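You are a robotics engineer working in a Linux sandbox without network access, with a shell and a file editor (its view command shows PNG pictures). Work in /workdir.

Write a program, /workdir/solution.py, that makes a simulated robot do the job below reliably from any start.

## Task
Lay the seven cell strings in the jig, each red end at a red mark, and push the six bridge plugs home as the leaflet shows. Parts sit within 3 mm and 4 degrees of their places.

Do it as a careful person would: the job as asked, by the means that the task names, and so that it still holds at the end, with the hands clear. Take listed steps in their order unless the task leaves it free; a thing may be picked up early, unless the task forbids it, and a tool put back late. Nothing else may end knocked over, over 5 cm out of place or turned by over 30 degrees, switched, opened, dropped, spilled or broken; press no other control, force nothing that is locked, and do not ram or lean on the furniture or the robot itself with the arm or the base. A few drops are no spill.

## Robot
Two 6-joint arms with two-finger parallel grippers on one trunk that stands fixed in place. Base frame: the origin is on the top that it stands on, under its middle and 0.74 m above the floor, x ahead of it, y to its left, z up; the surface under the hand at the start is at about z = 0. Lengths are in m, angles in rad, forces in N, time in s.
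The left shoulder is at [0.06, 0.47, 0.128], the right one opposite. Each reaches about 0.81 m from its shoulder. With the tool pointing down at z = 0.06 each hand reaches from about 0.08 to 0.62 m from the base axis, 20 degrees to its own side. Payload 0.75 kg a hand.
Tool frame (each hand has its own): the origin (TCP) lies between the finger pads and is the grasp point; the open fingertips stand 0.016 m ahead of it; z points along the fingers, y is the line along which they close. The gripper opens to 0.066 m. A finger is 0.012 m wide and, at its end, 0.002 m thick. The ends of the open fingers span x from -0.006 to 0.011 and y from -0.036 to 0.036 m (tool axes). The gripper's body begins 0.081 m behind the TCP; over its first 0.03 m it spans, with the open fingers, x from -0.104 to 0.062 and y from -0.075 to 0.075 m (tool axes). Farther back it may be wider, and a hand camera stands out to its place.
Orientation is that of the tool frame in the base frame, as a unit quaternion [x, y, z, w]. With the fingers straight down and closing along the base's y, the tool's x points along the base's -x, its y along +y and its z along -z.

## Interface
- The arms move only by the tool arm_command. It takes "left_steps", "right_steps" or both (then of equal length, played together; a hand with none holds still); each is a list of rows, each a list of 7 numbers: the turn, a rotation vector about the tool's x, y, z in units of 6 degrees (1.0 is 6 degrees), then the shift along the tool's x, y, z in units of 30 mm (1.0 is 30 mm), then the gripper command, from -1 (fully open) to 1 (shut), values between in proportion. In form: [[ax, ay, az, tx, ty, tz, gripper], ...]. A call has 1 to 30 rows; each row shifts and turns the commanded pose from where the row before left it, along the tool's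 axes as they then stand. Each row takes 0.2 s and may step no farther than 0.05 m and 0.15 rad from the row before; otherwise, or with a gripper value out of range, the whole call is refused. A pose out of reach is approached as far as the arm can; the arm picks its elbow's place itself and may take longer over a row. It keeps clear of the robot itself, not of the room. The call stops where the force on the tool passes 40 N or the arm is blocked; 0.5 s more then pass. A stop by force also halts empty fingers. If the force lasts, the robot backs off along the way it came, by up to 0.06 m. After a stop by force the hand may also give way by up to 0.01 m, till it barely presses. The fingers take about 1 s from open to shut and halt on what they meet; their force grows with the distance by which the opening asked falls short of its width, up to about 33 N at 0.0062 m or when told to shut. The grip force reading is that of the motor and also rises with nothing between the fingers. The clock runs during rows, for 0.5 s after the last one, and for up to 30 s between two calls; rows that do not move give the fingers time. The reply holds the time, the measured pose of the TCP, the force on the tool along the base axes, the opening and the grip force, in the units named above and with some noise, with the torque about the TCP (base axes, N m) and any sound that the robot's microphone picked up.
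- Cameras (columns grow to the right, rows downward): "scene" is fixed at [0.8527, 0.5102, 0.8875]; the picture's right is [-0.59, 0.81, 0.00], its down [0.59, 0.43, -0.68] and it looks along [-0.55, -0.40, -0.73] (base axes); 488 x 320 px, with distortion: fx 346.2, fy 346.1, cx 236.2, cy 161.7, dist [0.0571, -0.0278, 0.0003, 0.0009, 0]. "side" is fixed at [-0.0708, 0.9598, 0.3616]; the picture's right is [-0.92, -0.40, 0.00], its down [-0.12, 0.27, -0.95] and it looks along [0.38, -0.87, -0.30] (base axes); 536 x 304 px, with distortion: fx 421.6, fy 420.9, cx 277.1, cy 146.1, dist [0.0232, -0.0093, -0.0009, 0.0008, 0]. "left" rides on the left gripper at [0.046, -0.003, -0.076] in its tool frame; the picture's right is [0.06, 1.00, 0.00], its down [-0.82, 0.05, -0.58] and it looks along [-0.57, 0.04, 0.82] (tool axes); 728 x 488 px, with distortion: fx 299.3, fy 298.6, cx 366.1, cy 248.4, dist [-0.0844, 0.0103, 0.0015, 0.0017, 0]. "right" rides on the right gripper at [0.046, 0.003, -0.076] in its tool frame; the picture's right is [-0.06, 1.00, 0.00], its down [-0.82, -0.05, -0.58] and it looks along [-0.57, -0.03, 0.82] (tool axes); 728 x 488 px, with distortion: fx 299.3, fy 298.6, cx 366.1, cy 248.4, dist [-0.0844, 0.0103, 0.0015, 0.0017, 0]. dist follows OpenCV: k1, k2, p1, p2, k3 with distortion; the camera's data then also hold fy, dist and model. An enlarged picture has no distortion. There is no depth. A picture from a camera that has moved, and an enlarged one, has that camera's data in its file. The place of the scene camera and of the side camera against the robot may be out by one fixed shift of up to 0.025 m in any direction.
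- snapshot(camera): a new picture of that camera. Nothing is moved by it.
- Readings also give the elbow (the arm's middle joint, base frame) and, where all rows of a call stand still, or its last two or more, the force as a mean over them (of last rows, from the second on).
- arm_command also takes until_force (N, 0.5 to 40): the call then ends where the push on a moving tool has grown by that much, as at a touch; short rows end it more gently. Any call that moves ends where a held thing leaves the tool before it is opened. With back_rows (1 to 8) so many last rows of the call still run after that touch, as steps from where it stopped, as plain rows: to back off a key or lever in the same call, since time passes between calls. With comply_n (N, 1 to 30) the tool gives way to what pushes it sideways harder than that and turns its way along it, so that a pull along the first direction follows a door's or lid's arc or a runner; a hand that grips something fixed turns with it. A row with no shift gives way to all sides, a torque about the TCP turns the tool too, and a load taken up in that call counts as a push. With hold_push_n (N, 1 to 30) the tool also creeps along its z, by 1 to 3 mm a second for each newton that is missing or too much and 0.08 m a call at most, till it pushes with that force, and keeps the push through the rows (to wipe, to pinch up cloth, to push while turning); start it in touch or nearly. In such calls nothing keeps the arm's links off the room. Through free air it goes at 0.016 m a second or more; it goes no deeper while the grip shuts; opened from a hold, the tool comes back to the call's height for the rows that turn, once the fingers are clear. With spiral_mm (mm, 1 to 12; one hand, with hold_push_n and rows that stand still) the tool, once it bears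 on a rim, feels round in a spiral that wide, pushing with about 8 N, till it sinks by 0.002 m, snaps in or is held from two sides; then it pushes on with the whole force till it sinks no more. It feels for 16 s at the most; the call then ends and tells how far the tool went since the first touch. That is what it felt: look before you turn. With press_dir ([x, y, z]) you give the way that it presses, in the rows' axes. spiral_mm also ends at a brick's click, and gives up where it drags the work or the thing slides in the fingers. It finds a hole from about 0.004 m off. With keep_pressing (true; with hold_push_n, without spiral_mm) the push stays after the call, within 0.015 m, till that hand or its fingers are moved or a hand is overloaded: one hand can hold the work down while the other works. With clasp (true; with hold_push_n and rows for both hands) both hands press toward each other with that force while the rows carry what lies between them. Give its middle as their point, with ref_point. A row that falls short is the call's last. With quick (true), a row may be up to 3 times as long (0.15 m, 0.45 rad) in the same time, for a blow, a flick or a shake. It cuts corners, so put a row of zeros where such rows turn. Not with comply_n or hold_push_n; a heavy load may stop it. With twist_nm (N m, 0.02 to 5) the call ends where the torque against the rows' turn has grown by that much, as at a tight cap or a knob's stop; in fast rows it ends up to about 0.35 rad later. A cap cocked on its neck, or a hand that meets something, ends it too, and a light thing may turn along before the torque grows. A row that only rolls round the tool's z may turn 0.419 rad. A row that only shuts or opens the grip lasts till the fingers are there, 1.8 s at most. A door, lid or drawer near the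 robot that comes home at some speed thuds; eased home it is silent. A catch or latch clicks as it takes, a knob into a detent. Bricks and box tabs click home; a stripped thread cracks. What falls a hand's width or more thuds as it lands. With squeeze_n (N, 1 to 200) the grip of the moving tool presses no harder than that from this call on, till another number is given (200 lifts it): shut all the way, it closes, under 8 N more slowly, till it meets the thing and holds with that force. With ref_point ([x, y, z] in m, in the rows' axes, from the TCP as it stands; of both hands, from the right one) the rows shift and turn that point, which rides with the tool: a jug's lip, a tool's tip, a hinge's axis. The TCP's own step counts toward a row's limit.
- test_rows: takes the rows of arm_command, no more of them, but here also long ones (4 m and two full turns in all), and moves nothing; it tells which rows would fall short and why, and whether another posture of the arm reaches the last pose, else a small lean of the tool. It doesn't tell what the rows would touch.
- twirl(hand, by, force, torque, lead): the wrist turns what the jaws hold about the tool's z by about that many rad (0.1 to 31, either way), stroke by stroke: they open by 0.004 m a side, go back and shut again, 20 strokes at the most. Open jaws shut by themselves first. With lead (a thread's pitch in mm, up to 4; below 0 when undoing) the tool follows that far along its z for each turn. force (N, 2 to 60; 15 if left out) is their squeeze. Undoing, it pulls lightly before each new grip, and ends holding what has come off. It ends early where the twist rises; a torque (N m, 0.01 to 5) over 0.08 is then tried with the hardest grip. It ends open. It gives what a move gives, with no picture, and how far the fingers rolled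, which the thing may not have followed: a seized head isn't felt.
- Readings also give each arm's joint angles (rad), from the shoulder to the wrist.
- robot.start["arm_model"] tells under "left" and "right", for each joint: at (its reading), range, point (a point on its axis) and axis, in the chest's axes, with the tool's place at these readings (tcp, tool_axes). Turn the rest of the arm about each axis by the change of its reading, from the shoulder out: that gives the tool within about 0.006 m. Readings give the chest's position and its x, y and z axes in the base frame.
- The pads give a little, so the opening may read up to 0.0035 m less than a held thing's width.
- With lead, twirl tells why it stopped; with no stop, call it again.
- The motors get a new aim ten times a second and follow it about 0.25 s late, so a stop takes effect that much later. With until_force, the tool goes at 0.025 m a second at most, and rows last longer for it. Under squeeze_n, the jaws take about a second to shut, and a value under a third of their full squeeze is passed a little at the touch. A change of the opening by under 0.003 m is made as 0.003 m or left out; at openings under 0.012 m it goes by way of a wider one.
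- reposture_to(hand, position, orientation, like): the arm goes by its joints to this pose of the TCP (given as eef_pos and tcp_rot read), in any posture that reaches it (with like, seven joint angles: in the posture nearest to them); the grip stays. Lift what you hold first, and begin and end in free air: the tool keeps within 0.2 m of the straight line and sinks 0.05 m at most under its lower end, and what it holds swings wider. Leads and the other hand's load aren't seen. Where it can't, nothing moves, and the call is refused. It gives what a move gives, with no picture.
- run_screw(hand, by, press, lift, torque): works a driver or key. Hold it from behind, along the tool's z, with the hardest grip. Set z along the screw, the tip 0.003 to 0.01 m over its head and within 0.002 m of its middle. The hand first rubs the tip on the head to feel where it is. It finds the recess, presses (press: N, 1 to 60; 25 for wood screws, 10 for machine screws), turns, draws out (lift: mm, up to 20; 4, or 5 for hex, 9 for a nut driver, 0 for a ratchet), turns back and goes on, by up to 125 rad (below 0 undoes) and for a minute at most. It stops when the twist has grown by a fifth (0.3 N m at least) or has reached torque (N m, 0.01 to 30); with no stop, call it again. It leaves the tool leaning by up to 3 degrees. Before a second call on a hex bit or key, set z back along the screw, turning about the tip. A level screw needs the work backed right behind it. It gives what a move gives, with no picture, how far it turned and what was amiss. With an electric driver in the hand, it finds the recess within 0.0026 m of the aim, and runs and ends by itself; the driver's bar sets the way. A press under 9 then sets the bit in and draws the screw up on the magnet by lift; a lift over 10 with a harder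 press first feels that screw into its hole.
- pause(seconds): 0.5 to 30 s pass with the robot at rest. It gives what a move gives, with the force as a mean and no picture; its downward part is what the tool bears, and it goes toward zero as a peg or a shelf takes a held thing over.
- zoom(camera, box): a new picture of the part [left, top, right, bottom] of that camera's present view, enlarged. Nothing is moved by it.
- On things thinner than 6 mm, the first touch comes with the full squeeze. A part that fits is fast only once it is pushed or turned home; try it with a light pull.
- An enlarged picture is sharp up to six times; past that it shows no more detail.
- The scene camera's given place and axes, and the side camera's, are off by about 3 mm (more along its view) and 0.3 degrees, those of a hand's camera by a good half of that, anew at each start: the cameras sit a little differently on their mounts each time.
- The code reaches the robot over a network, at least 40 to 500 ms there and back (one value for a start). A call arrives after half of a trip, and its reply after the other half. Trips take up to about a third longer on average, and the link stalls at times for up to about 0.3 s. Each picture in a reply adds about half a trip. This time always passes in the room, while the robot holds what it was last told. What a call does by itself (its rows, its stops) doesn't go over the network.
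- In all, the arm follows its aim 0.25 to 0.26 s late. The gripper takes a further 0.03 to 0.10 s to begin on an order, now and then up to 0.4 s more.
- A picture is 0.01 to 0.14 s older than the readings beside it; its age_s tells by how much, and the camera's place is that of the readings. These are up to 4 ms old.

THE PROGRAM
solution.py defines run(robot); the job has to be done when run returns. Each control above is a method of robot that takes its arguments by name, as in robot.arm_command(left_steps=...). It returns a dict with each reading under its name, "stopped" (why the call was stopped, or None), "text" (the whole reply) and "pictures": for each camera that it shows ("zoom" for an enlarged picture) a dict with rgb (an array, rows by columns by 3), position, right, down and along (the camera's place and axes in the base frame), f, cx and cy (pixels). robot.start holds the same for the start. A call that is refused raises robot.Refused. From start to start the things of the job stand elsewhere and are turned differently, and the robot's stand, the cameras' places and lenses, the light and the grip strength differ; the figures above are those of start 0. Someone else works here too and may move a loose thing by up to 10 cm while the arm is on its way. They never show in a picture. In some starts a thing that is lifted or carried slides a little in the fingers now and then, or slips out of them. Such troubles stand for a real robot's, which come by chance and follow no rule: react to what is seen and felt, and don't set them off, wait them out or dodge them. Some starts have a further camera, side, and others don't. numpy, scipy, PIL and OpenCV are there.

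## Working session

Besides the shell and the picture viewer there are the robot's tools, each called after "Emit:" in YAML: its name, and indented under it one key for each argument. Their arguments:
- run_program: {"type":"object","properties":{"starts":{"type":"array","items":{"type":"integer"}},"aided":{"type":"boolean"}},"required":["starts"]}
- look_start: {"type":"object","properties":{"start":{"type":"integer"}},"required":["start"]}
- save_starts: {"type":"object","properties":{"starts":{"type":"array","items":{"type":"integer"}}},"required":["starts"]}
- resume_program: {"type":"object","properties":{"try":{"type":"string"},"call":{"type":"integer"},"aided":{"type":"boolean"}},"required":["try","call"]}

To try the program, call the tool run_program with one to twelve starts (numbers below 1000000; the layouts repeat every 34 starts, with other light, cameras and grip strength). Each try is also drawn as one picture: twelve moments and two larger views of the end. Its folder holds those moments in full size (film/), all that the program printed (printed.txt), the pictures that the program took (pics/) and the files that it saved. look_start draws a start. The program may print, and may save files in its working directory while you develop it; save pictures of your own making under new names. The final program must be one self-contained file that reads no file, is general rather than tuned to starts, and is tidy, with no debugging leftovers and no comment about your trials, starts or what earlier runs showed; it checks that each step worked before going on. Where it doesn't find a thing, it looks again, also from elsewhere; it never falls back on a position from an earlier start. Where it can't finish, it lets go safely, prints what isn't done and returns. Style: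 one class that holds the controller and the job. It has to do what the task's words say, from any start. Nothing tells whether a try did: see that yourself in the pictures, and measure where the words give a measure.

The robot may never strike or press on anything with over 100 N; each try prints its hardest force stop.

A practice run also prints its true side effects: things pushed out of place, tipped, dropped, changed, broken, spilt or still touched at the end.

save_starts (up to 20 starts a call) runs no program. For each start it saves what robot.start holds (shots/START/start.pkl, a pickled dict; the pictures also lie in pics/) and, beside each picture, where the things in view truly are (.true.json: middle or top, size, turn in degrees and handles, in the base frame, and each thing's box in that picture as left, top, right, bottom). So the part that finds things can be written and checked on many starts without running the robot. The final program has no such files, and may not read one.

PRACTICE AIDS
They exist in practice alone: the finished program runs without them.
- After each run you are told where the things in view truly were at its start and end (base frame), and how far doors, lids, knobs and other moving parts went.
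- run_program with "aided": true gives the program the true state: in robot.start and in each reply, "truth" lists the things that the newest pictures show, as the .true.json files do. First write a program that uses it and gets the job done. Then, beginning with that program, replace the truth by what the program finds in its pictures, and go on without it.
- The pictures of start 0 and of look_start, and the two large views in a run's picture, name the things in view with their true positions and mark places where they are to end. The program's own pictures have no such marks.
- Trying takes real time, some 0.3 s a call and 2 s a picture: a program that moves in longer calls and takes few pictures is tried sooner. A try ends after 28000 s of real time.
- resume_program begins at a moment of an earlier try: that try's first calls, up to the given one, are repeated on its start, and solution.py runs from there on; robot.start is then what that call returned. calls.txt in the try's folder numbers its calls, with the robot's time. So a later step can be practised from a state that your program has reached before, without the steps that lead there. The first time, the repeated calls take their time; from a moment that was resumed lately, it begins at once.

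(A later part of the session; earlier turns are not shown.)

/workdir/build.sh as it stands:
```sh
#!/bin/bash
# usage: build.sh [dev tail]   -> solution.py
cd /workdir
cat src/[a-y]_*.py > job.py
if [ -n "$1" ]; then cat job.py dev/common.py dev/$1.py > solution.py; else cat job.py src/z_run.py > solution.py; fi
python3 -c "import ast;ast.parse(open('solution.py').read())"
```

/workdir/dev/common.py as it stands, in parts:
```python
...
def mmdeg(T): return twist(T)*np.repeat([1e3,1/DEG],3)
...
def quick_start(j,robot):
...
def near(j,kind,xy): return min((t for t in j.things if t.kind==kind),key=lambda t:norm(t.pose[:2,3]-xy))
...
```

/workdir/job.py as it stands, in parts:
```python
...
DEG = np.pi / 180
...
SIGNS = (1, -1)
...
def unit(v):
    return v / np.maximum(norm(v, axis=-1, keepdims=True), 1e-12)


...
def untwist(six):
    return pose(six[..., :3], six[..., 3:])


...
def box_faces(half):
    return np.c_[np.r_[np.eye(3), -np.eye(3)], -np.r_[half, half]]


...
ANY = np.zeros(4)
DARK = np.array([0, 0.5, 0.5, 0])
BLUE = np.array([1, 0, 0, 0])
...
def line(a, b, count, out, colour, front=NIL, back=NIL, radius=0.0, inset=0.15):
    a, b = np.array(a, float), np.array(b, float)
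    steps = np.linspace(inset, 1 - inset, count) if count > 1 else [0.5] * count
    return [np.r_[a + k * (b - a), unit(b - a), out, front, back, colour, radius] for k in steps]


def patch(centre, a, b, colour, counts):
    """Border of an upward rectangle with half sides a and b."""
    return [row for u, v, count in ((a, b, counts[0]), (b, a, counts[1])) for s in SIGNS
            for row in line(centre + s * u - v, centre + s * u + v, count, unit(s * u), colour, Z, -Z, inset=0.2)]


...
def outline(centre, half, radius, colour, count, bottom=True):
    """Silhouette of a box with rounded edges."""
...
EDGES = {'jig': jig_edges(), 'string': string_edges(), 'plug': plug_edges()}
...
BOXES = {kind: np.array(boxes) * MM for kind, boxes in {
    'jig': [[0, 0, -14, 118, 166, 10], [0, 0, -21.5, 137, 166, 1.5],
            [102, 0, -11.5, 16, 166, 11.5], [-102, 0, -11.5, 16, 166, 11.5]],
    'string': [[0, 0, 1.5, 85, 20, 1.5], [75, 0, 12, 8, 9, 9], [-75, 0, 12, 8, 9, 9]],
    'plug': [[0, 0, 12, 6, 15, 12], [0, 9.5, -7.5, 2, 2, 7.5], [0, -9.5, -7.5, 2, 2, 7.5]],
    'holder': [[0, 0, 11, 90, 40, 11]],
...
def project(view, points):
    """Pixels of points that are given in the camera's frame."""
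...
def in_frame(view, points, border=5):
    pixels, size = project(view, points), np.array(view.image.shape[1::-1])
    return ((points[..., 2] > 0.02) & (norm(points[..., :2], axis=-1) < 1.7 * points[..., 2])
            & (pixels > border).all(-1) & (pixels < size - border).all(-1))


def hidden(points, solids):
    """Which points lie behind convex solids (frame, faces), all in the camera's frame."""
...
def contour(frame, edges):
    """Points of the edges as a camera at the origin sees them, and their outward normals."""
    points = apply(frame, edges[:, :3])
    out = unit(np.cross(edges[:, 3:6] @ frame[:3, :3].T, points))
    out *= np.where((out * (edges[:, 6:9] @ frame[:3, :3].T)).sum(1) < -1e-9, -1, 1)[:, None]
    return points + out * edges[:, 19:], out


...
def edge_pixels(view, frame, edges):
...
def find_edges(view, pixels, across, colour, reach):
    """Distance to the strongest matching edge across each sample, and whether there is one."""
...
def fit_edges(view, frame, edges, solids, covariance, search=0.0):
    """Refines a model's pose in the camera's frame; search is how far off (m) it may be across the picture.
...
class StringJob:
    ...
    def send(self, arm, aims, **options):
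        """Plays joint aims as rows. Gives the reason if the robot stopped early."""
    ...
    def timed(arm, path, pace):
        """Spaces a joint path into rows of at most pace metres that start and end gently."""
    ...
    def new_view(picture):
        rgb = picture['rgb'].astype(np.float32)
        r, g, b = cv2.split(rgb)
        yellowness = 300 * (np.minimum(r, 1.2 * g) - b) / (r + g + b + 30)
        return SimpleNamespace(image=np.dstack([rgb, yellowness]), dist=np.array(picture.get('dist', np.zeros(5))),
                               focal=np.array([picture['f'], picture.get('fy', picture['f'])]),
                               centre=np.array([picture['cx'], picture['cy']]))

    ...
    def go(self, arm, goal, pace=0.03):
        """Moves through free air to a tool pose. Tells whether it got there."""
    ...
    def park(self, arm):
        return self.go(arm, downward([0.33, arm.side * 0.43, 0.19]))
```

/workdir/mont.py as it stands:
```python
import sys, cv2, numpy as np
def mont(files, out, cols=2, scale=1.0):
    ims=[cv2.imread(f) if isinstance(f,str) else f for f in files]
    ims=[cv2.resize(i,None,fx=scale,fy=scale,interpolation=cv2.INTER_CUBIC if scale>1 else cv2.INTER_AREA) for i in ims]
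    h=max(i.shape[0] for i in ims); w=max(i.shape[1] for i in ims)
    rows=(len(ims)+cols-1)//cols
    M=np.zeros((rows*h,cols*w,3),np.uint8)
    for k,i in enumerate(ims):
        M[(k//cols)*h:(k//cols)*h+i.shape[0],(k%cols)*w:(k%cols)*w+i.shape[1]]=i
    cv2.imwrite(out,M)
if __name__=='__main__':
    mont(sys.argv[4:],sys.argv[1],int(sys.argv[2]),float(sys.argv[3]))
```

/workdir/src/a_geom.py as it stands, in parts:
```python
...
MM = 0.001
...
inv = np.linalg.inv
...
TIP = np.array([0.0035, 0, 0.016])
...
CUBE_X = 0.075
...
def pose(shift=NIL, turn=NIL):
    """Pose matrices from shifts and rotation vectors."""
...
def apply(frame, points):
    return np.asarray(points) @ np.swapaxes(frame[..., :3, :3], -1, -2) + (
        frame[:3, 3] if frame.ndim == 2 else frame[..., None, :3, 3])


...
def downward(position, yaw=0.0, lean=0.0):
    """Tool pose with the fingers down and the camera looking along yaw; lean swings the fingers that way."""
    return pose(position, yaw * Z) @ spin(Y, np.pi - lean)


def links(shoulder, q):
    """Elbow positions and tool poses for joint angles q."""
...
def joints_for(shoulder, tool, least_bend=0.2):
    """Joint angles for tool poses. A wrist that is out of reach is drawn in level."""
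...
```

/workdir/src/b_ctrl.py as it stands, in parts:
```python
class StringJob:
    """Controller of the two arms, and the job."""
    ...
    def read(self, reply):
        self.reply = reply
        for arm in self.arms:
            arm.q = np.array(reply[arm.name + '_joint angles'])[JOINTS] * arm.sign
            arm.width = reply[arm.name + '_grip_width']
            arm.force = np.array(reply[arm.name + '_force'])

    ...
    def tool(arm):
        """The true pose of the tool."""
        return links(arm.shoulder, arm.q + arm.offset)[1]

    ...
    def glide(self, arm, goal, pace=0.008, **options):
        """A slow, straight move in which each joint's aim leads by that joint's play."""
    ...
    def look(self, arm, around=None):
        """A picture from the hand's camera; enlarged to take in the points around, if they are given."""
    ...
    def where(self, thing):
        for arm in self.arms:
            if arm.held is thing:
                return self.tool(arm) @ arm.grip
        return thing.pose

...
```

```bash
cd /workdir && head -18 runs/009_start0/printed.txt; python3 mont.py v/a.png 3 0.75 $(ls runs/009_start0/s*.png | sort -V | sed -n '1,2p;4,7p;9,10p')
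```

```text
True True True
True True True
jig [313.05  -0.99  23.32   0.     0.    -0.23] [array([-0.39,  0.24, -0.06, -0.46, -1.96, -3.26]), array([ 0.86,  0.43, -0.39, -3.84,  0.14,  2.25])]
go True
0.6165413533834586 82 [-1.84  1.92  0.29 -0.12 -0.3  -0.45]
above miss [-0.58 -0.87  0.    0.15 -0.07  0.01] F [-1.1 -6.4 -0.3] w 0.0399 0.0 lead [ 4.94  5.41 -9.66 14.3   0.91 -7.91] None
down miss [-0.04 -0.48 -0.73 -0.03 -0.34 -0.2 ] F [-0.1 -3.   2. ] w 0.0399 0.2 lead [ -0.06  11.04   1.94  18.23   0.69 -13.52] None
shut miss [-0.03  0.12 -0.73 -0.2  -0.33 -0.21] F [ 0.7 -0.9  3.4] w 0.0168 32.8 lead [ -0.06  11.04   1.94  18.23   3.69 -13.52] None
up miss [ 0.95  0.62 -0.18 -0.19 -0.05  0.11] F [-1.8  0.  -6.5] w 0.0168 33.3 lead [ -6.96  -9.46  -8.24  11.48   4.18 -14.29] None
in hand 0.6555555555555556 59 [-0.55 -0.16 -0.19 -0.27 -0.01 -0.  ]
go True
over miss [-0.34  0.15  0.32 -0.25  0.13 -0.41] F [ 4.   7.7 -0.9] w 0.0168 32.9 lead [ 5.02 -9.74  3.57 -1.38  5.2   1.9 ] None
in hand 0.6976744186046512 60 [-1.02 -0.07 -1.8   0.33  0.62  0.03] jig 0.9540229885057471 83 [-0.51  0.03 -0.09  0.17  0.01  0.06]
over miss [ 0.32 -0.11 -0.53 -0.04  0.02  0.2 ] F [ 0.4  1.8 -2.9] w 0.0168 33.3 lead [-2.47 -4.71  0.76  3.19  0.22 -2.92] None
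in hand 0.7303370786516854 65 [-0.12  0.24 -0.49  0.06  0.04  0.08] jig 0.9540229885057471 83 [-0.49 -0.2  -0.07  0.18  0.03  0.05]
low miss [ 0.65  0.06 -0.1   0.12  0.17  0.08] F [-0.4 -0.2  1.3] w 0.0168 32.5 lead [-2.25  7.06  4.95  1.25 -2.81 -0.64] None
low miss [ 0.46  0.39 -1.07  0.07  0.14  0.03] F [-0.7  1.   2.9] w 0.0168 33.1 lead [-2.25  8.27  6.99  1.54 -5.05  0.24] None
low miss [-0.49  1.34 -1.67 -0.18  0.    0.09] F [0.7 2.1 4.5] w 0.0168 32.9 lead [-1.25  8.55  8.93  1.6  -2.28 -4.32] None
```

View /workdir/v/a.png

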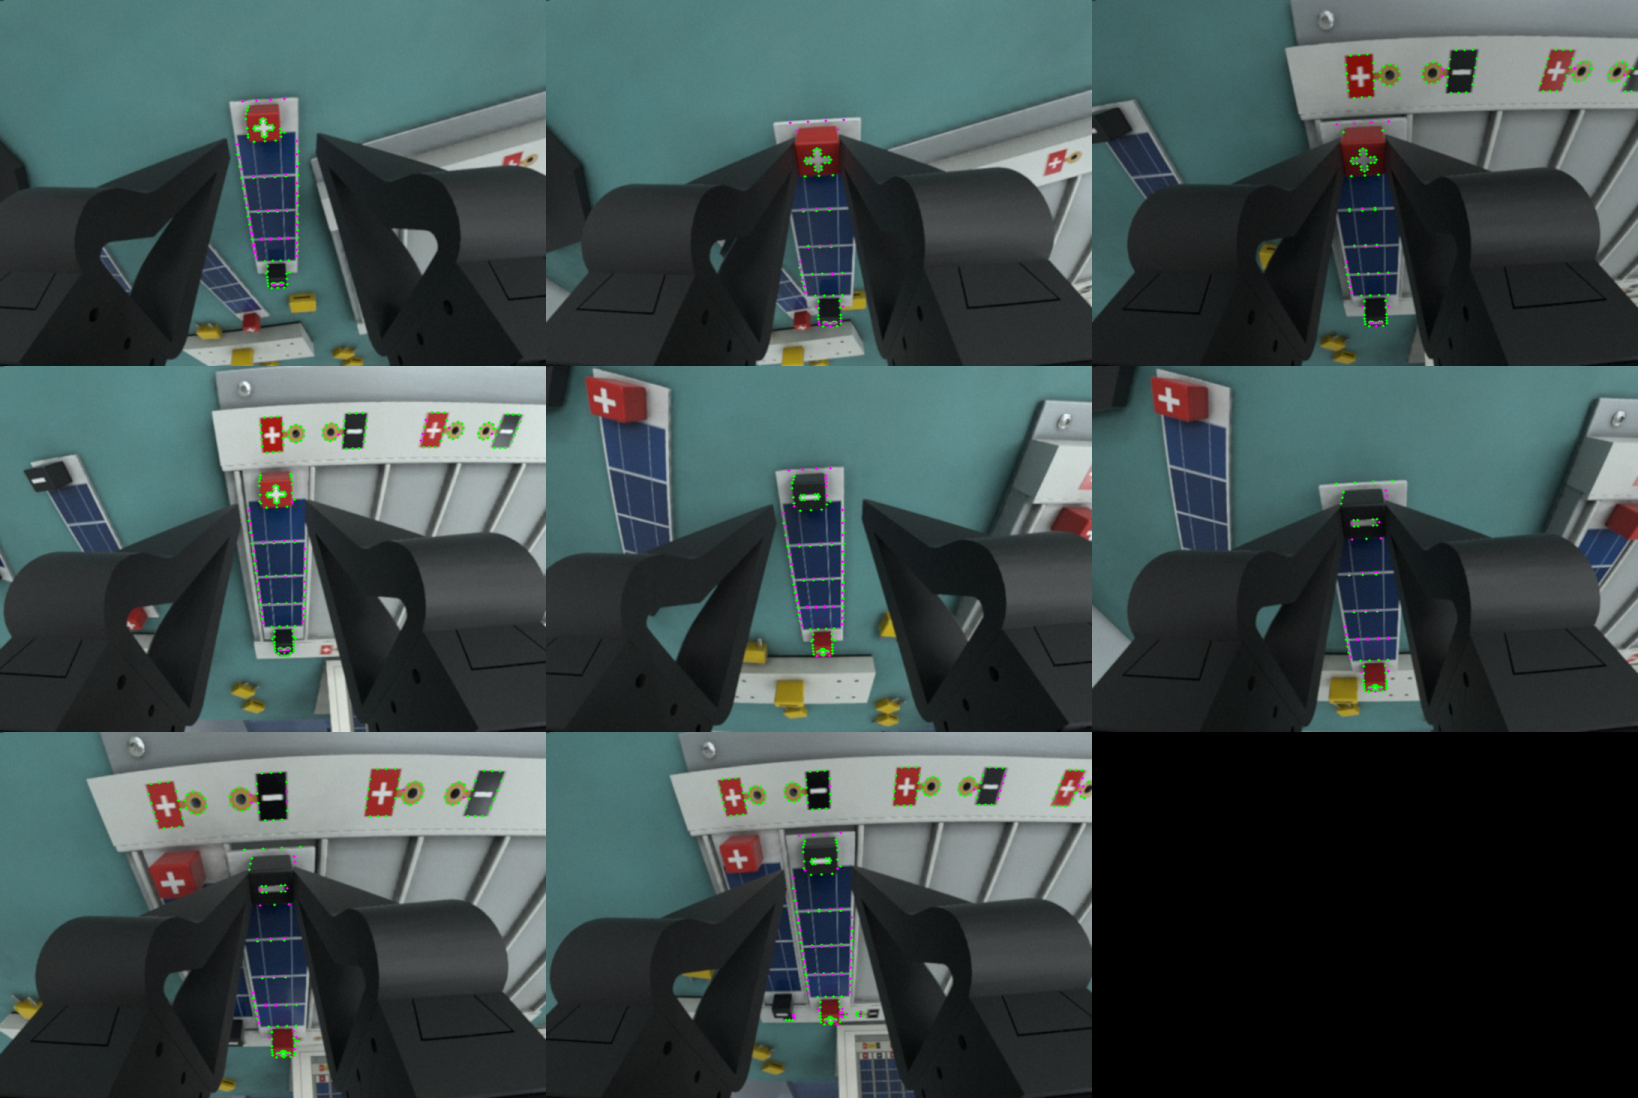

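```bash
cd /workdir && cat > dev/e3.py <<'EOF'
def run(robot):
    j=StringJob(robot); a=j.right; log=[]
    def sync(a,q):
        T=links(a.shoulder,q)[1]; like=np.insert(q*a.sign,2,0); t0=j.reply['time']
        j.read(robot.reposture_to(hand=a.name,position=T[:3,3].tolist(),orientation=Rotation.from_matrix(T[:3,:3]).as_quat().tolist(),like=like.tolist())); a.aim=q.copy()
        print('sync',round(j.reply['time']-t0,2),1e3*(a.aim-a.q),j.reply['text'][:150])
    for b in j.arms: sync(b,b.q.copy())
    quick_start(j,robot)
    def keep(v,t,tag): v.arm=None; v.image=v.image[...,:3].astype(np.uint8); log.append((tag,v,j.where(t),t.kind)); pickle.dump(log,open('log.pkl','wb'))
    rng=np.random.default_rng(0)
    for p in ([.24,-.1,.06],[.42,-.12,.06],[.3,-.36,.08]):
        T=downward(p); j.go(a,T); print('lead',1e3*(a.aim-a.q))
        for k in range(9):
            G=T@pose(rng.normal(0,1,3)*[.002,.002,.006],rng.normal(0,.01,3)); want=joints_for(a.shoulder,G)-a.offset; q0=a.q.copy()
            j.glide(a,G); print(np.round(1e3*(want-q0)).astype(int),'lead',np.round(1e3*(a.aim-a.q)).astype(int),'err',np.round(1e3*(a.q-want)).astype(int),np.round(mmdeg(inv(G)@j.tool(a))[:3],1))
    for xy,e in (((.207,-.203),1),((.293,-.29),-1)):
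        t=near(j,'string',xy)
        for x,h in((e*CUBE_X,.03),(0,.04)):
            g=downward([x,0,.007],np.pi*(e>0))@pose(-TIP); j.go(a,pose(h*Z)@t.pose@g)
            keep(j.look(a),t,'snap')
            for xs in((85,40),(50,-85),(85,-85)) if x else ((85,20),(-20,-85)):
                keep(j.look(a,apply(t.pose,[[e*x*MM,y,z] for x in xs for y in(-.03,.03) for z in(0,.021)])),t,'zoom')
    j.park(a)
EOF
./build.sh e3
```

```text
(no output)
```

Emit:
run_program:
  starts: [0]
  aided: true

```text
start 0: the program ran to its end; ended at 126 s after 81 calls; force stops 0; side effects: none; picture: runs/010_start0/film.png
truly, at the start (base frame, m): short cell string middle [0.404, 0.492, 0.011], turned 143.0 degrees; short cell string middle [0.35, 0.364, 0.011], turned 88.0 degrees; short cell string middle [0.358, 0.286, 0.011], turned 94.0 degrees; short cell string middle [0.285, 0.222, 0.011], turned -88.0 degrees; short cell string middle [0.207, -0.203, 0.011], turned 74.0 degrees; short cell string middle [0.293, -0.29, 0.011], turned -89.0 degrees; short cell string middle [0.235, -0.409, 0.011], turned 70.0 degrees; bridge plug middle [0.359, -0.219, 0.006], turned -102.0 degrees; bridge plug middle [0.543, -0.194, 0.006], turned 47.0 degrees; bridge plug middle [0.425, -0.326, 0.027], turned -91.0 degrees; bridge plug middle [0.615, -0.195, 0.006], turned -132.0 degrees; bridge plug middle [0.384, -0.364, 0.006], turned 81.0 degrees; bridge plug middle [0.554, -0.34, 0.006], turned 109.0 degrees; leaflet middle [0.571, 0.127, 0.133], turned -91.0 degrees; bridge plug holder middle [0.447, -0.326, 0.011], turned -91.0 degrees
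truly, at the end (base frame, m): short cell string middle [0.404, 0.492, 0.011], turned 143.0 degrees; short cell string middle [0.35, 0.364, 0.011], turned 88.0 degrees; short cell string middle [0.358, 0.286, 0.011], turned 94.0 degrees; short cell string middle [0.285, 0.222, 0.011], turned -88.0 degrees; short cell string middle [0.207, -0.203, 0.011], turned 74.0 degrees; short cell string middle [0.293, -0.29, 0.011], turned -89.0 degrees; short cell string middle [0.305, -0.412, 0.011], turned 70.0 degrees; bridge plug middle [0.359, -0.219, 0.006], turned -102.0 degrees; bridge plug middle [0.543, -0.194, 0.006], turned 47.0 degrees; bridge plug middle [0.425, -0.326, 0.027], turned -91.0 degrees; bridge plug middle [0.615, -0.195, 0.006], turned -132.0 degrees; bridge plug middle [0.384, -0.364, 0.006], turned 81.0 degrees; bridge plug middle [0.554, -0.34, 0.006], turned 109.0 degrees; bridge plug holder middle [0.447, -0.326, 0.011], turned -91.0 degrees; leaflet middle [0.571, 0.127, 0.133], turned -91.0 degrees
-26 -10  -1  -5  -6] err [-3  8  0 -4  9 -2] [-0.7 -3.1  3.4]
[23 12 -6 -8 -5 33] lead [  5 -10 -11  -2  -5   4] err [ 0 16  1 -3  1  4] [ 0.3 -1.7  6.9]
[ -6 -39  21  16 -19 -17] lead [ -6 -34   3   2  -4  -7] err [ 1 16  7  3  0 -1] [ 2.2 -3.   8.5]
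[ -9   2 -22  -3  12  -6] lead [ -5  -8 -14  -5  -1  -2] err [ 0 14  4  0  5 -6] [ 1.5 -2.7  6.8]
[ 10  -5   3 -20 -19  37] lead [  4 -23  -1  -4  -8   6] err [ 1  5 11 -1  4  2] [ 2.3 -4.1  4.8]
[ -6 -13 -10  38  -1 -20] lead [ -4 -28 -13   1  -4  -7] err [-1 10  3  4  1 -1] [ 1.2 -1.7  4.9]
[  8 -16   8 -15 -21   1] lead [  1 -32   4  -1 -12  -4] err [ 4 14  6 -4  8 -1] [ 2.6 -4.   7.2]
lead [ -2.46  -7.97 -19.96   2.38  -3.58  -9.86]
[  0   7 -26 -11 -10 -10] lead [ -2  -6 -22  -2  -2 -10] err [ 0 12 12 -3 -2  2] [ 2.5 -3.2  9.6]
[ -9 -14  18  23 -24 -13] lead [ -7 -32  -4   5  -3  -8] err [ 2 14 14  0 -1  0] [ 4.5 -2.7 10.8]
[  6 -29 -11  10  -1  14] lead [  1 -35 -21   1   3  -3] err [ 4 17 11  4 -6 11] [ 4.1 -0.8 11.5]
[ -6 -14  10 -16 -16  -7] lead [ -2 -32   1  -5  -5  -1] err [-3 14  9  0  1 -7] [ 2.  -4.   9.7]
[  9  -3 -63  -3  49  -6] lead [  5 -19 -15  -1  -4  -5] err [ 0  1  5 -4  8 -3] [ 1.9 -2.7  2. ]
[ -1   9 -15 -13   2  34] lead [ -3 -10 -18  -6   0   7] err [-2 16  8  1  4  1] [ 2.6 -3.4 10.2]
[ -2 -28  -8  22   1 -17] lead [ -5 -35 -17  -1  -2  -6] err [ 0 17  7  6  2 -2] [ 3.2 -1.9 10.5]
[ -7 -37  10   0  -1  -7] lead [ -3 -32  -2  -3  -3  -3] err [-2 14 12  2  1 -5] [ 2.8 -3.9 10.6]
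[  3  -6  20 -11 -49   5] lead [  4 -24   0   2  -9   8] err [ 1  6 10 -7  5  0] [ 2.6 -3.9  5.9]
lead [-10.01 -20.94  -0.08   2.38   1.52 -13.41]
[-13  -7 -21   1  15 -14] lead [ -6 -13 -18  -1   0  -8] err [ 1 -5  8  3  4  0] [ 3.6 -0.6  0.9]
[  1  15  28  -5 -40  13] lead [-1  2 -1 -1 -6 -3] err [ 6  4 11 -4  2 11] [ 4.5 -1.2  3.8]
[ -6 -28 -18  22  11 -40] lead [ -9 -15 -17   3  -1 -12] err [ 4 -3  7  2  5  4] [ 3.6 -0.   1. ]
[-10   3 -22 -11   4   6] lead [ -5  -1 -18  -4   0   1] err [ 0  7  8 -1  4  7] [ 3.5 -2.   3.9]
[ 20  11 -14  -8  14  26] lead [  6  -1 -21  -4   6   9] err [-1  7 11 -1 -2 -1] [ 3.3 -1.9  4.6]
[ -9   5 -15   2 -17 -18] lead [ -4  -3 -16   0  -4  -8] err [-1  9  6  5  0  0] [ 2.8 -0.5  3.9]
[ -2 -62  -4  -5  37   5] lead [ -1 -19 -14   4  -3   0] err [-4  1  4 -9  7  8] [ 1.2 -3.5  1.2]
[  0  19   1  17 -25 -42] lead [  0   1  -6   6  -1 -11] err [ 0  5 -1 -1 -3  3] [-0.6  0.1  1.2]
[-14 -15   3  23   8 -16] lead [ -7 -12  -5   5   2 -12] err [ 2 -6 15  0  2  4] [ 5.3 -1.8  2.3]
```

```bash
cd /workdir && cat runs/010_start0/printed.txt | head -24; grep -h -A12 '"short cell string"' shots/0/pics/000_scene.true.json | head -5 | cut -c1-600; python3 - <<'EOF'
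from job import *
exec(open('dev/common.py').read())
from mont import mont
L=pickle.load(open('runs/010_start0/log.pkl','rb'))
mont([L[i][1].image[...,::-1].copy() for i in (1,2,5,8)],'v/a.png',2,1)
EOF
```

```text
sync 0.8 [ 0. -6. -3.  0.  0.  0.] time: 0.8
left_eef_pos: [0.3387, 0.0992, 0.232]
left_tcp_rot: [0.003, 1.0, 0.013, -0.01]
left_force: [0.9, -1.3, 4.5]
left_ft_torque: [0.07, 0.04, -0.
sync 0.9 [ 0. -5. -1.  0.  0.  0.] time: 1.7
left_eef_pos: [0.3388, 0.0992, 0.2314]
left_tcp_rot: [0.003, 1.0, 0.014, -0.01]
left_force: [1.4, -1.2, 4.2]
left_ft_torque: [0.11, 0.14, -0
True True True
True True True
jig [313.21  -0.85  23.39   0.     0.    -0.22] [array([-0.36,  0.23, -0.06, -0.46, -1.94, -3.25]), array([ 1.02,  0.47, -0.47, -4.03,  0.18,  2.47])]
lead [ -7.76 -25.81  -3.65  -1.62  -1.06 -11.16]
[ -5 -16   5  -8 -15  -2] lead [ -2 -30  -2  -4  -1  -4] err [-3 12 12 -1 -3 -4] [ 0.6 -4.7  8.1]
[  8 -29 -17   7  12   3] lead [  5 -30 -17   0   0   5] err [ 0 12  7  5  4  3] [ 2.5 -3.2  6.5]
[-18 -10 -21  -6  14 -23] lead [ -2 -26 -10  -1  -5  -6] err [-3  8  0 -4  9 -2] [-0.7 -3.1  3.4]
[23 12 -6 -8 -5 33] lead [  5 -10 -11  -2  -5   4] err [ 0 16  1 -3  1  4] [ 0.3 -1.7  6.9]
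[ -6 -39  21  16 -19 -17] lead [ -6 -34   3   2  -4  -7] err [ 1 16  7  3  0 -1] [ 2.2 -3.   8.5]
[ -9   2 -22  -3  12  -6] lead [ -5  -8 -14  -5  -1  -2] err [ 0 14  4  0  5 -6] [ 1.5 -2.7  6.8]
[ 10  -5   3 -20 -19  37] lead [  4 -23  -1  -4  -8   6] err [ 1  5 11 -1  4  2] [ 2.3 -4.1  4.8]
[ -6 -13 -10  38  -1 -20] lead [ -4 -28 -13   1  -4  -7] err [-1 10  3  4  1 -1] [ 1.2 -1.7  4.9]
[  8 -16   8 -15 -21   1] lead [  1 -32   4  -1 -12  -4] err [ 4 14  6 -4  8 -1] [ 2.6 -4.   7.2]
lead [ -2.46  -7.97 -19.96   2.38  -3.58  -9.86]
{"time_s": 0.0, "things": [{"name": "short cell string", "centre": [0.404, 0.492, 0.011], "size": [0.04, 0.17, 0.021], "yaw": 143.0, "tilt": 0, "foot_top_z": [0.0, 0.021], "box": [314, 257, 360, 324]}, {"name": "short cell string", "centre": [0.35, 0.364, 0.011], "size": [0.04, 0.17, 0.021], "yaw": 88.0, "tilt": 0, "foot_top_z": [0.0, 0.021], "box": [279, 223, 323, 274]}, {"name": "short cell string", "centre": [0.358, 0.286, 0.011], "size": [0.04, 0.17, 0.021], "yaw": 94.0, "tilt": 0, "foot_top_z": [0.0, 0.021], "box": [257, 211, 296, 261]}, {"name": "short cell string", "centre": [0.285, 0.2
```

View /workdir/v/a.png

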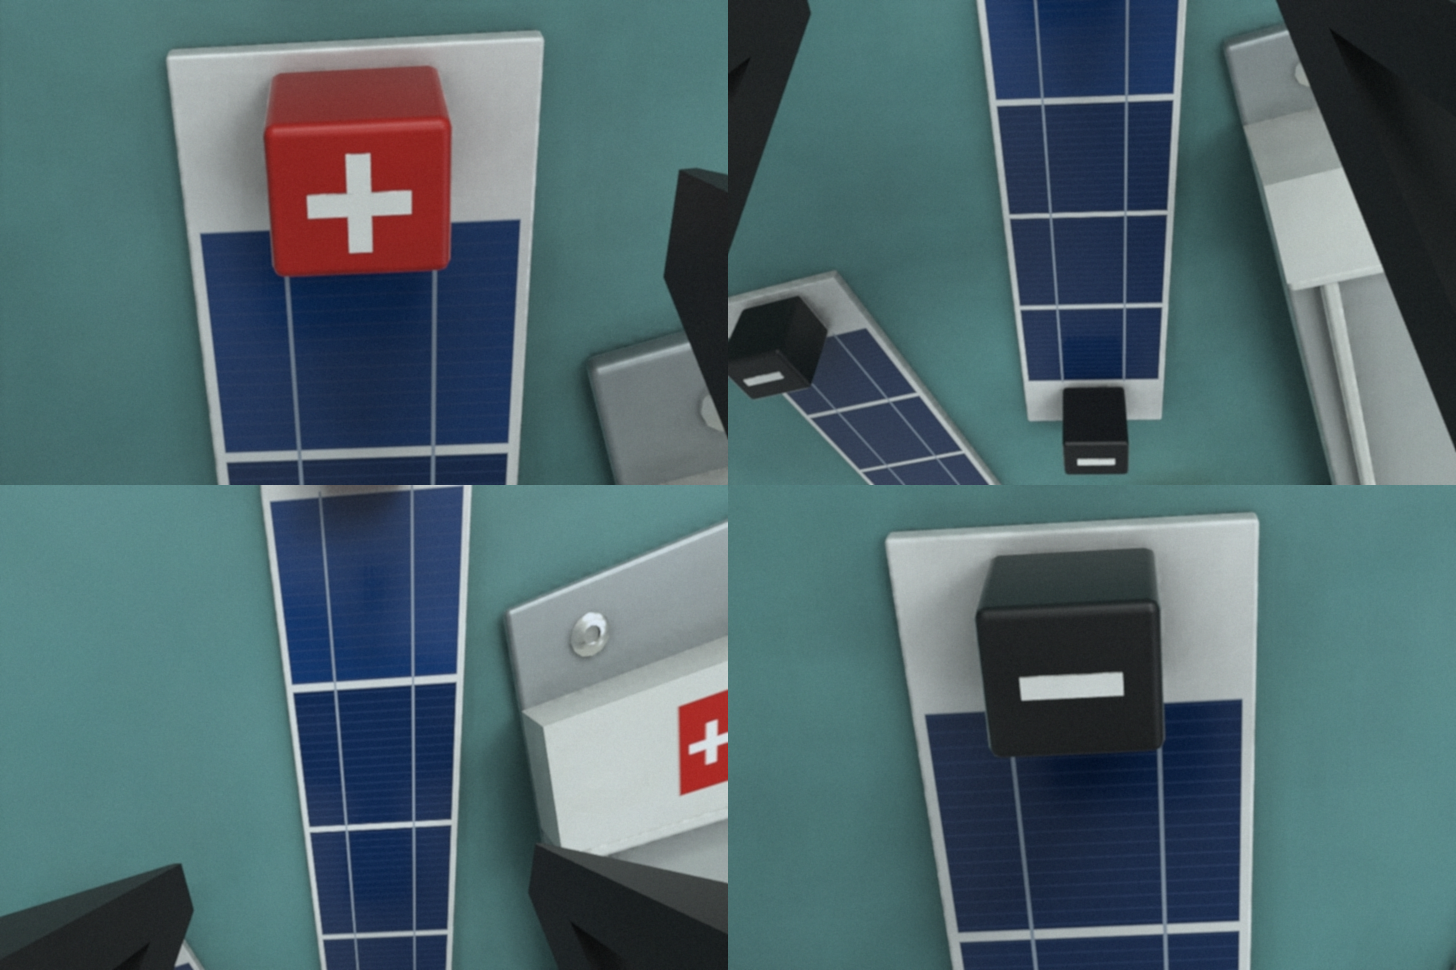

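```bash
cd /workdir && cat > dev/e4.py <<'EOF'
def run(robot):
    j=StringJob(robot); log=[]
    def sync(a,q):
        T=links(a.shoulder,q)[1]; like=np.insert(q*a.sign,2,0)
        j.read(robot.reposture_to(hand=a.name,position=T[:3,3].tolist(),orientation=Rotation.from_matrix(T[:3,:3]).as_quat().tolist(),like=like.tolist())); a.aim=q.copy()
    for b in j.arms: sync(b,b.q.copy())
    j.leaflet=(pose([.4,.1,0]),.3); rng=np.random.default_rng(0)
    for a,o in ((j.left,j.right),(j.right,j.left)):
        j.park(o); s=a.side
        for p,yaw,lean in (([.24,.1,.12],0,0),([.3,-.03,.12],0,0),([.3,.36,.12],0,0),([.33,.1,.12],0,50),([.22,.12,.12],-90,-35),([.2,.1,.12],-170,50)):
            T=downward(np.array(p)*[1,s,1],s*yaw*DEG,lean*DEG)
            if not j.go(a,T): print('no',p); continue
            aim=a.aim.copy()
            for k in range(8):
                d=np.array([.03,.045,.04,.03,.03,.04])*(-1)**k*np.array([1,1,-1,1,1,1])*(1 if k<4 else np.array([1,1,-1,-1,1,1]))
                q0=a.q.copy(); j.send(a,j.timed(a,np.linspace(a.aim,aim+d/2,5),.008)); log.append((a.name,q0,a.q.copy(),a.aim.copy(),0))
                d=np.sign(d)*rng.uniform(.002,.006,6); q0=a.q.copy(); j.send(a,j.timed(a,np.linspace(a.aim,a.aim+d,5),.008)); log.append((a.name,q0,a.q.copy(),a.aim.copy(),1))
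                if k%4==3: q0=a.q.copy(); j.read(robot.pause(seconds=2)); log.append((a.name,q0,a.q.copy(),a.aim.copy(),2))
    pickle.dump(log,open('log.pkl','wb'))
EOF
./build.sh e4
cat > t_str.py <<'EOF'
from job import *
exec(open('dev/common.py').read())
from mont import mont
L=pickle.load(open('runs/010_start0/log.pkl','rb'))
par=dict(bl=85,bw=20,br=.8,cp=32.6,ch=15.5,cy=19,cz=3,cx=75,hx=8,hy=9,cr=1.2,pl=5.3,pw=1.35,mw=1.35)
def model(d):
    g=SimpleNamespace(**{k:v*MM for k,v in d.items()})
    rows=outline(.0015*Z,(g.bl,g.bw,.0015),g.br,-BLUE,10)
    for cell in range(4): rows+=patch(np.array([(cell-1.5)*g.cp,0,g.cz]),g.ch*X,g.cy*Y,BLUE,(6,5))
    for end in SIGNS:
        top=np.array([end*g.cx,0,.021]); rows+=outline(top-.009*Z,(g.hx,g.hy,.009),g.cr,ANY,4,bottom=False)
        for (u,v),s in product([(Y,X),(X,Y)][:2 if end>0 else 1],SIGNS):
            u,v=s*g.pl*u,(g.pw if end>0 else g.mw)*v
            rows+=line(top+u-v,top+u+v,1,unit(u),-DARK,Z,-Z)
            for t in SIGNS: rows+=line(top+.4*u+t*v,top+u+t*v,2,unit(t*v),-DARK,Z,-Z,inset=.25)
    return np.c_[np.array(rows),np.arange(len(rows))]
def sol(v,F): return v.fingers+[(F@pose(b[:3]),box_faces(b[3:]-.0008)) for b in BOXES['string']]
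import job
views=[]
for tag,v,T,k in L:
    v.image=StringJob.new_view(dict(rgb=v.image,f=1,cx=0,cy=0)).image
    if tag=='snap':
        F=inv(v.pose)@T; C=np.diag(np.repeat([.005,.02],3)**2); F=fit_edges(v,F,EDGES['string'],sol(v,F),C,.008).frame; views.append([F,[v]])
    else: views[-1][1].append(v)
for zoomed in (1,):
  for it in range(7):
    M=model(par); OB=[]
    for k,(F,vs) in enumerate(views):
        for v in (vs[1:] if zoomed else vs[:1]):
            e=M[:,:20]; eye=inv(F)[:3,3]-e[:,:3]; P=contour(F,e)[0]
            ok=((e[:,9:12]*eye).sum(1)>=0)&((e[:,12:15]*eye).sum(1)<=0)&in_frame(v,P)&~hidden(P,sol(v,F)); idx=np.flatnonzero(ok)
            _,px,ac=edge_pixels(v,F,e[idx]); off,f=find_edges(v,px,ac,e[idx,15:19],[8,6,4,3,3,3,3][it]); OB.append((k,v,idx[f],(px+off[:,None]*ac)[f],ac[f]))
    names=list(par)
    def fun(x):
        M=model({k:par[k]+d for k,d in zip(names,x)})[:,:20]; n=len(names)
        return np.concatenate([((project(v,contour(views[k][0]@untwist(x[n+6*k:n+6*k+6]*MM),M[i])[0])-u)*ac).sum(1) for k,v,i,u,ac in OB]+[x[:n]*.1,[(par['bl']+x[0]-85)*50]])
    r=least_squares(fun,np.zeros(len(names)+6*len(views)),loss='cauchy',f_scale=[2,1.5,1,.5,.5,.5,.5][it],max_nfev=12); x=r.x; n=len(names)
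    par={k:par[k]+d for k,d in zip(names,x)}
    for k in range(len(views)): views[k][0]=views[k][0]@untwist(x[n+6*k:n+6*k+6]*MM)
  print(np.median(abs(r.fun)),{k:round(float(v),2) for k,v in par.items()})
M=model(par)[:,:20]; ims=[]
for F,vs in views:
    for v in vs:
        r=fit_edges(v,F,M,sol(v,F),np.diag(np.repeat([.005,.02],3)**2)); print(round(v.focal[0]),round(r.share,2),mmdeg(inv(F)@r.frame),mmdeg(v.pose@r.frame)[2:5])
EOF
python3 t_str.py
```

```text
0.18674790831680477 {'bl': 85.0, 'bw': 20.05, 'br': 0.94, 'cp': 32.68, 'ch': 15.5, 'cy': 18.4, 'cz': 2.83, 'cx': 74.87, 'hx': 8.21, 'hy': 8.9, 'cr': 2.09, 'pl': 5.12, 'pw': 1.25, 'mw': 1.29}
299 0.92 [-0.06  0.06 -0.31 -0.06  0.06 -0.  ] [ 0.66 -0.23 -0.33]
1161 0.98 [ 0.   -0.05  0.08  0.03  0.03  0.01] [ 1.06 -0.17 -0.21]
730 1.0 [-0.06 -0.   -0.02  0.04  0.03  0.03] [ 1.05 -0.18 -0.21]
515 0.99 [-0.02  0.1  -0.13  0.09  0.01  0.02] [ 0.95 -0.14 -0.16]
299 0.93 [-0.02  0.08 -0.48 -0.02  0.06 -0.05] [-0.   -0.36 -0.04]
529 1.0 [ 0.01  0.01 -0.11 -0.1  -0.05 -0.02] [ 0.36 -0.23 -0.18]
1144 1.0 [-0.05 -0.01  0.14  0.02 -0.18 -0.01] [ 0.71 -0.03 -0.04]
299 0.84 [ 0.18 -0.21 -0.61  0.2  -0.1  -0.03] [ 0.28  0.21 -0.13]
1182 0.98 [-0.01  0.01  0.02  0.01  0.01  0.01] [ 0.92  0.01 -0.02]
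744 0.97 [ 0.03 -0.   -0.01 -0.02 -0.04  0.  ] [ 0.87 -0.02 -0.07]
524 0.98 [-0.01 -0.   -0.03  0.03  0.   -0.01] [ 0.85  0.02 -0.03]
299 0.98 [ 0.03 -0.14 -0.37 -0.01 -0.09 -0.08] [-0.05 -0.08 -0.15]
553 0.99 [ 0.   -0.02 -0.14  0.63  0.14 -0.02] [0.18 0.56 0.09]
1174 1.0 [-0.01  0.02  0.13 -0.03  0.11 -0.02] [ 0.55 -0.1   0.06]
```

Emit:
run_program:
  starts: [0,1,2,3]

```text
start 0: the program ran to its end; ended at 404 s after 233 calls; force stops 0; side effects: none; picture: runs/011_start0/film.png
truly, at the start (base frame, m): short cell string middle [0.404, 0.492, 0.011], turned 143.0 degrees; short cell string middle [0.35, 0.364, 0.011], turned 88.0 degrees; short cell string middle [0.358, 0.286, 0.011], turned 94.0 degrees; short cell string middle [0.285, 0.222, 0.011], turned -88.0 degrees; short cell string middle [0.207, -0.203, 0.011], turned 74.0 degrees; short cell string middle [0.293, -0.29, 0.011], turned -89.0 degrees; short cell string middle [0.235, -0.409, 0.011], turned 70.0 degrees; bridge plug middle [0.359, -0.219, 0.006], turned -102.0 degrees; bridge plug middle [0.543, -0.194, 0.006], turned 47.0 degrees; bridge plug middle [0.425, -0.326, 0.027], turned -91.0 degrees; bridge plug middle [0.615, -0.195, 0.006], turned -132.0 degrees; bridge plug middle [0.384, -0.364, 0.006], turned 81.0 degrees; bridge plug middle [0.554, -0.34, 0.006], turned 109.0 degrees; leaflet middle [0.571, 0.127, 0.133], turned -91.0 degrees; bridge plug holder middle [0.447, -0.326, 0.011], turned -91.0 degrees
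truly, at the end (base frame, m): short cell string middle [0.404, 0.492, 0.011], turned 143.0 degrees; short cell string middle [0.35, 0.364, 0.011], turned 88.0 degrees; short cell string middle [0.358, 0.286, 0.011], turned 94.0 degrees; short cell string middle [0.285, 0.222, 0.011], turned -88.0 degrees; short cell string middle [0.207, -0.203, 0.011], turned 74.0 degrees; short cell string middle [0.293, -0.29, 0.011], turned -89.0 degrees; short cell string middle [0.235, -0.409, 0.011], turned 70.0 degrees; bridge plug middle [0.359, -0.219, 0.006], turned -102.0 degrees; bridge plug middle [0.543, -0.194, 0.006], turned 47.0 degrees; bridge plug middle [0.425, -0.326, 0.027], turned -91.0 degrees; bridge plug middle [0.615, -0.195, 0.006], turned -132.0 degrees; bridge plug middle [0.384, -0.364, 0.006], turned 81.0 degrees; bridge plug middle [0.554, -0.34, 0.006], turned 109.0 degrees; bridge plug holder middle [0.447, -0.326, 0.011], turned -91.0 degrees; leaflet middle [0.571, 0.127, 0.133], turned -91.0 degrees

start 1: the program ran to its end; ended at 480 s after 233 calls; force stops 0; side effects: none; picture: runs/011_start1/film.png
truly, at the start (base frame, m): short cell string middle [0.323, 0.459, 0.011], turned 88.0 degrees; short cell string middle [0.314, 0.376, 0.011], turned 96.0 degrees; short cell string middle [0.235, 0.296, 0.011], turned 88.0 degrees; short cell string middle [0.194, 0.222, 0.011], turned -87.0 degrees; short cell string middle [0.279, -0.216, 0.011], turned 96.0 degrees; short cell string middle [0.262, -0.32, 0.011], turned -96.0 degrees; short cell string middle [0.262, -0.488, 0.011], turned -141.0 degrees; bridge plug middle [0.422, -0.277, 0.027], turned -89.0 degrees; bridge plug middle [0.566, -0.222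, 0.006], turned -86.0 degrees; bridge plug middle [0.423, -0.339, 0.027], turned -89.0 degrees; bridge plug middle [0.494, -0.189, 0.006], turned -131.0 degrees; bridge plug middle [0.425, -0.401, 0.027], turned -89.0 degrees; bridge plug middle [0.606, -0.293, 0.006], turned 167.0 degrees; leaflet middle [0.57, 0.183, 0.133], turned -89.0 degrees; bridge plug holder middle [0.445, -0.339, 0.011], turned -89.0 degrees
truly, at the end (base frame, m): short cell string middle [0.323, 0.459, 0.011], turned 88.0 degrees; short cell string middle [0.314, 0.376, 0.011], turned 96.0 degrees; short cell string middle [0.235, 0.296, 0.011], turned 88.0 degrees; short cell string middle [0.194, 0.222, 0.011], turned -87.0 degrees; short cell string middle [0.279, -0.216, 0.011], turned 96.0 degrees; short cell string middle [0.262, -0.32, 0.011], turned -96.0 degrees; short cell string middle [0.262, -0.488, 0.011], turned -141.0 degrees; bridge plug middle [0.422, -0.277, 0.027], turned -89.0 degrees; bridge plug middle [0.566, -0.222, 0.006], turned -86.0 degrees; bridge plug middle [0.423, -0.339, 0.027], turned -89.0 degrees; bridge plug middle [0.494, -0.189, 0.006], turned -131.0 degrees; bridge plug middle [0.425, -0.401, 0.027], turned -89.0 degrees; bridge plug middle [0.606, -0.293, 0.006], turned 167.0 degrees; bridge plug holder middle [0.445, -0.339, 0.011], turned -89.0 degrees; leaflet middle [0.57, 0.183, 0.133], turned -89.0 degrees

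start 2: the program ran to its end; ended at 423 s after 233 calls; force stops 0; side effects: none; picture: runs/011_start2/film.png
truly, at the start (base frame, m): short cell string middle [0.268, 0.437, 0.011], turned 12.0 degrees; short cell string middle [0.26, 0.306, 0.011], turned 89.0 degrees; short cell string middle [0.32, 0.247, 0.011], turned 89.0 degrees; short cell string middle [0.296, 0.177, 0.011], turned -91.0 degrees; short cell string middle [0.286, -0.272, 0.011], turned 89.0 degrees; short cell string middle [0.243, -0.363, 0.011], turned -87.0 degrees; short cell string middle [0.258, -0.502, 0.011], turned -159.0 degrees; bridge plug middle [0.502, -0.158, 0.006], turned -58.0 degrees; bridge plug middle [0.532, -0.226, 0.006], turned -137.0 degrees; bridge plug middle [0.428, -0.363, 0.027], turned -90.0 degrees; bridge plug middle [0.585, -0.371, 0.006], turned 38.0 degrees; bridge plug middle [0.428, -0.425, 0.027], turned -90.0 degrees; bridge plug middle [0.427, -0.524, 0.006], turned 65.0 degrees; leaflet middle [0.57, 0.115, 0.133], turned -87.0 degrees; bridge plug holder middle [0.45, -0.363, 0.011], turned -90.0 degrees
truly, at the end (base frame, m): short cell string middle [0.268, 0.437, 0.011], turned 12.0 degrees; short cell string middle [0.26, 0.306, 0.011], turned 89.0 degrees; short cell string middle [0.32, 0.247, 0.011], turned 89.0 degrees; short cell string middle [0.296, 0.177, 0.011], turned -91.0 degrees; short cell string middle [0.286, -0.272, 0.011], turned 89.0 degrees; short cell string middle [0.243, -0.363, 0.011], turned -87.0 degrees; short cell string middle [0.258, -0.502, 0.011], turned -159.0 degrees; bridge plug middle [0.502, -0.158, 0.006], turned -58.0 degrees; bridge plug middle [0.532, -0.226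, 0.006], turned -137.0 degrees; bridge plug middle [0.428, -0.363, 0.027], turned -90.0 degrees; bridge plug middle [0.585, -0.371, 0.006], turned 38.0 degrees; bridge plug middle [0.428, -0.425, 0.027], turned -90.0 degrees; bridge plug middle [0.427, -0.524, 0.006], turned 65.0 degrees; bridge plug holder middle [0.45, -0.363, 0.011], turned -90.0 degrees; leaflet middle [0.57, 0.115, 0.133], turned -87.0 degrees

start 3: the program ran to its end; ended at 446 s after 233 calls; force stops 0; side effects: none; picture: runs/011_start3/film.png
truly, at the start (base frame, m): short cell string middle [0.415, 0.497, 0.011], turned 152.0 degrees; short cell string middle [0.346, 0.36, 0.011], turned 91.0 degrees; short cell string middle [0.336, 0.292, 0.011], turned 93.0 degrees; short cell string middle [0.307, 0.219, 0.011], turned -90.0 degrees; short cell string middle [0.305, -0.207, 0.011], turned 86.0 degrees; short cell string middle [0.305, -0.314, 0.011], turned -96.0 degrees; short cell string middle [0.317, -0.481, 0.011], turned 5.0 degrees; bridge plug middle [0.486, -0.201, 0.006], turned -123.0 degrees; bridge plug middle [0.573, -0.24, 0.006], turned 142.0 degrees; bridge plug middle [0.478, -0.313, 0.027], turned -90.0 degrees; bridge plug middle [0.522, -0.313, 0.027], turned -90.0 degrees; bridge plug middle [0.42, -0.409, 0.006], turned -122.0 degrees; bridge plug middle [0.685, -0.28, 0.006], turned 10.0 degrees; leaflet middle [0.632, 0.153, 0.133], turned -90.0 degrees; bridge plug holder middle [0.5, -0.313, 0.011], turned -90.0 degrees
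truly, at the end (base frame, m): short cell string middle [0.415, 0.497, 0.011], turned 152.0 degrees; short cell string middle [0.346, 0.36, 0.011], turned 91.0 degrees; short cell string middle [0.336, 0.292, 0.011], turned 93.0 degrees; short cell string middle [0.307, 0.219, 0.011], turned -90.0 degrees; short cell string middle [0.305, -0.207, 0.011], turned 86.0 degrees; short cell string middle [0.305, -0.314, 0.011], turned -96.0 degrees; short cell string middle [0.317, -0.481, 0.011], turned 5.0 degrees; bridge plug middle [0.486, -0.201, 0.006], turned -123.0 degrees; bridge plug middle [0.573, -0.24, 0.006], turned 142.0 degrees; bridge plug middle [0.478, -0.313, 0.027], turned -90.0 degrees; bridge plug middle [0.522, -0.313, 0.027], turned -90.0 degrees; bridge plug middle [0.42, -0.409, 0.006], turned -122.0 degrees; bridge plug middle [0.685, -0.28, 0.006], turned 10.0 degrees; bridge plug holder middle [0.5, -0.313, 0.011], turned -90.0 degrees; leaflet middle [0.632, 0.153, 0.133], turned -90.0 degrees
```

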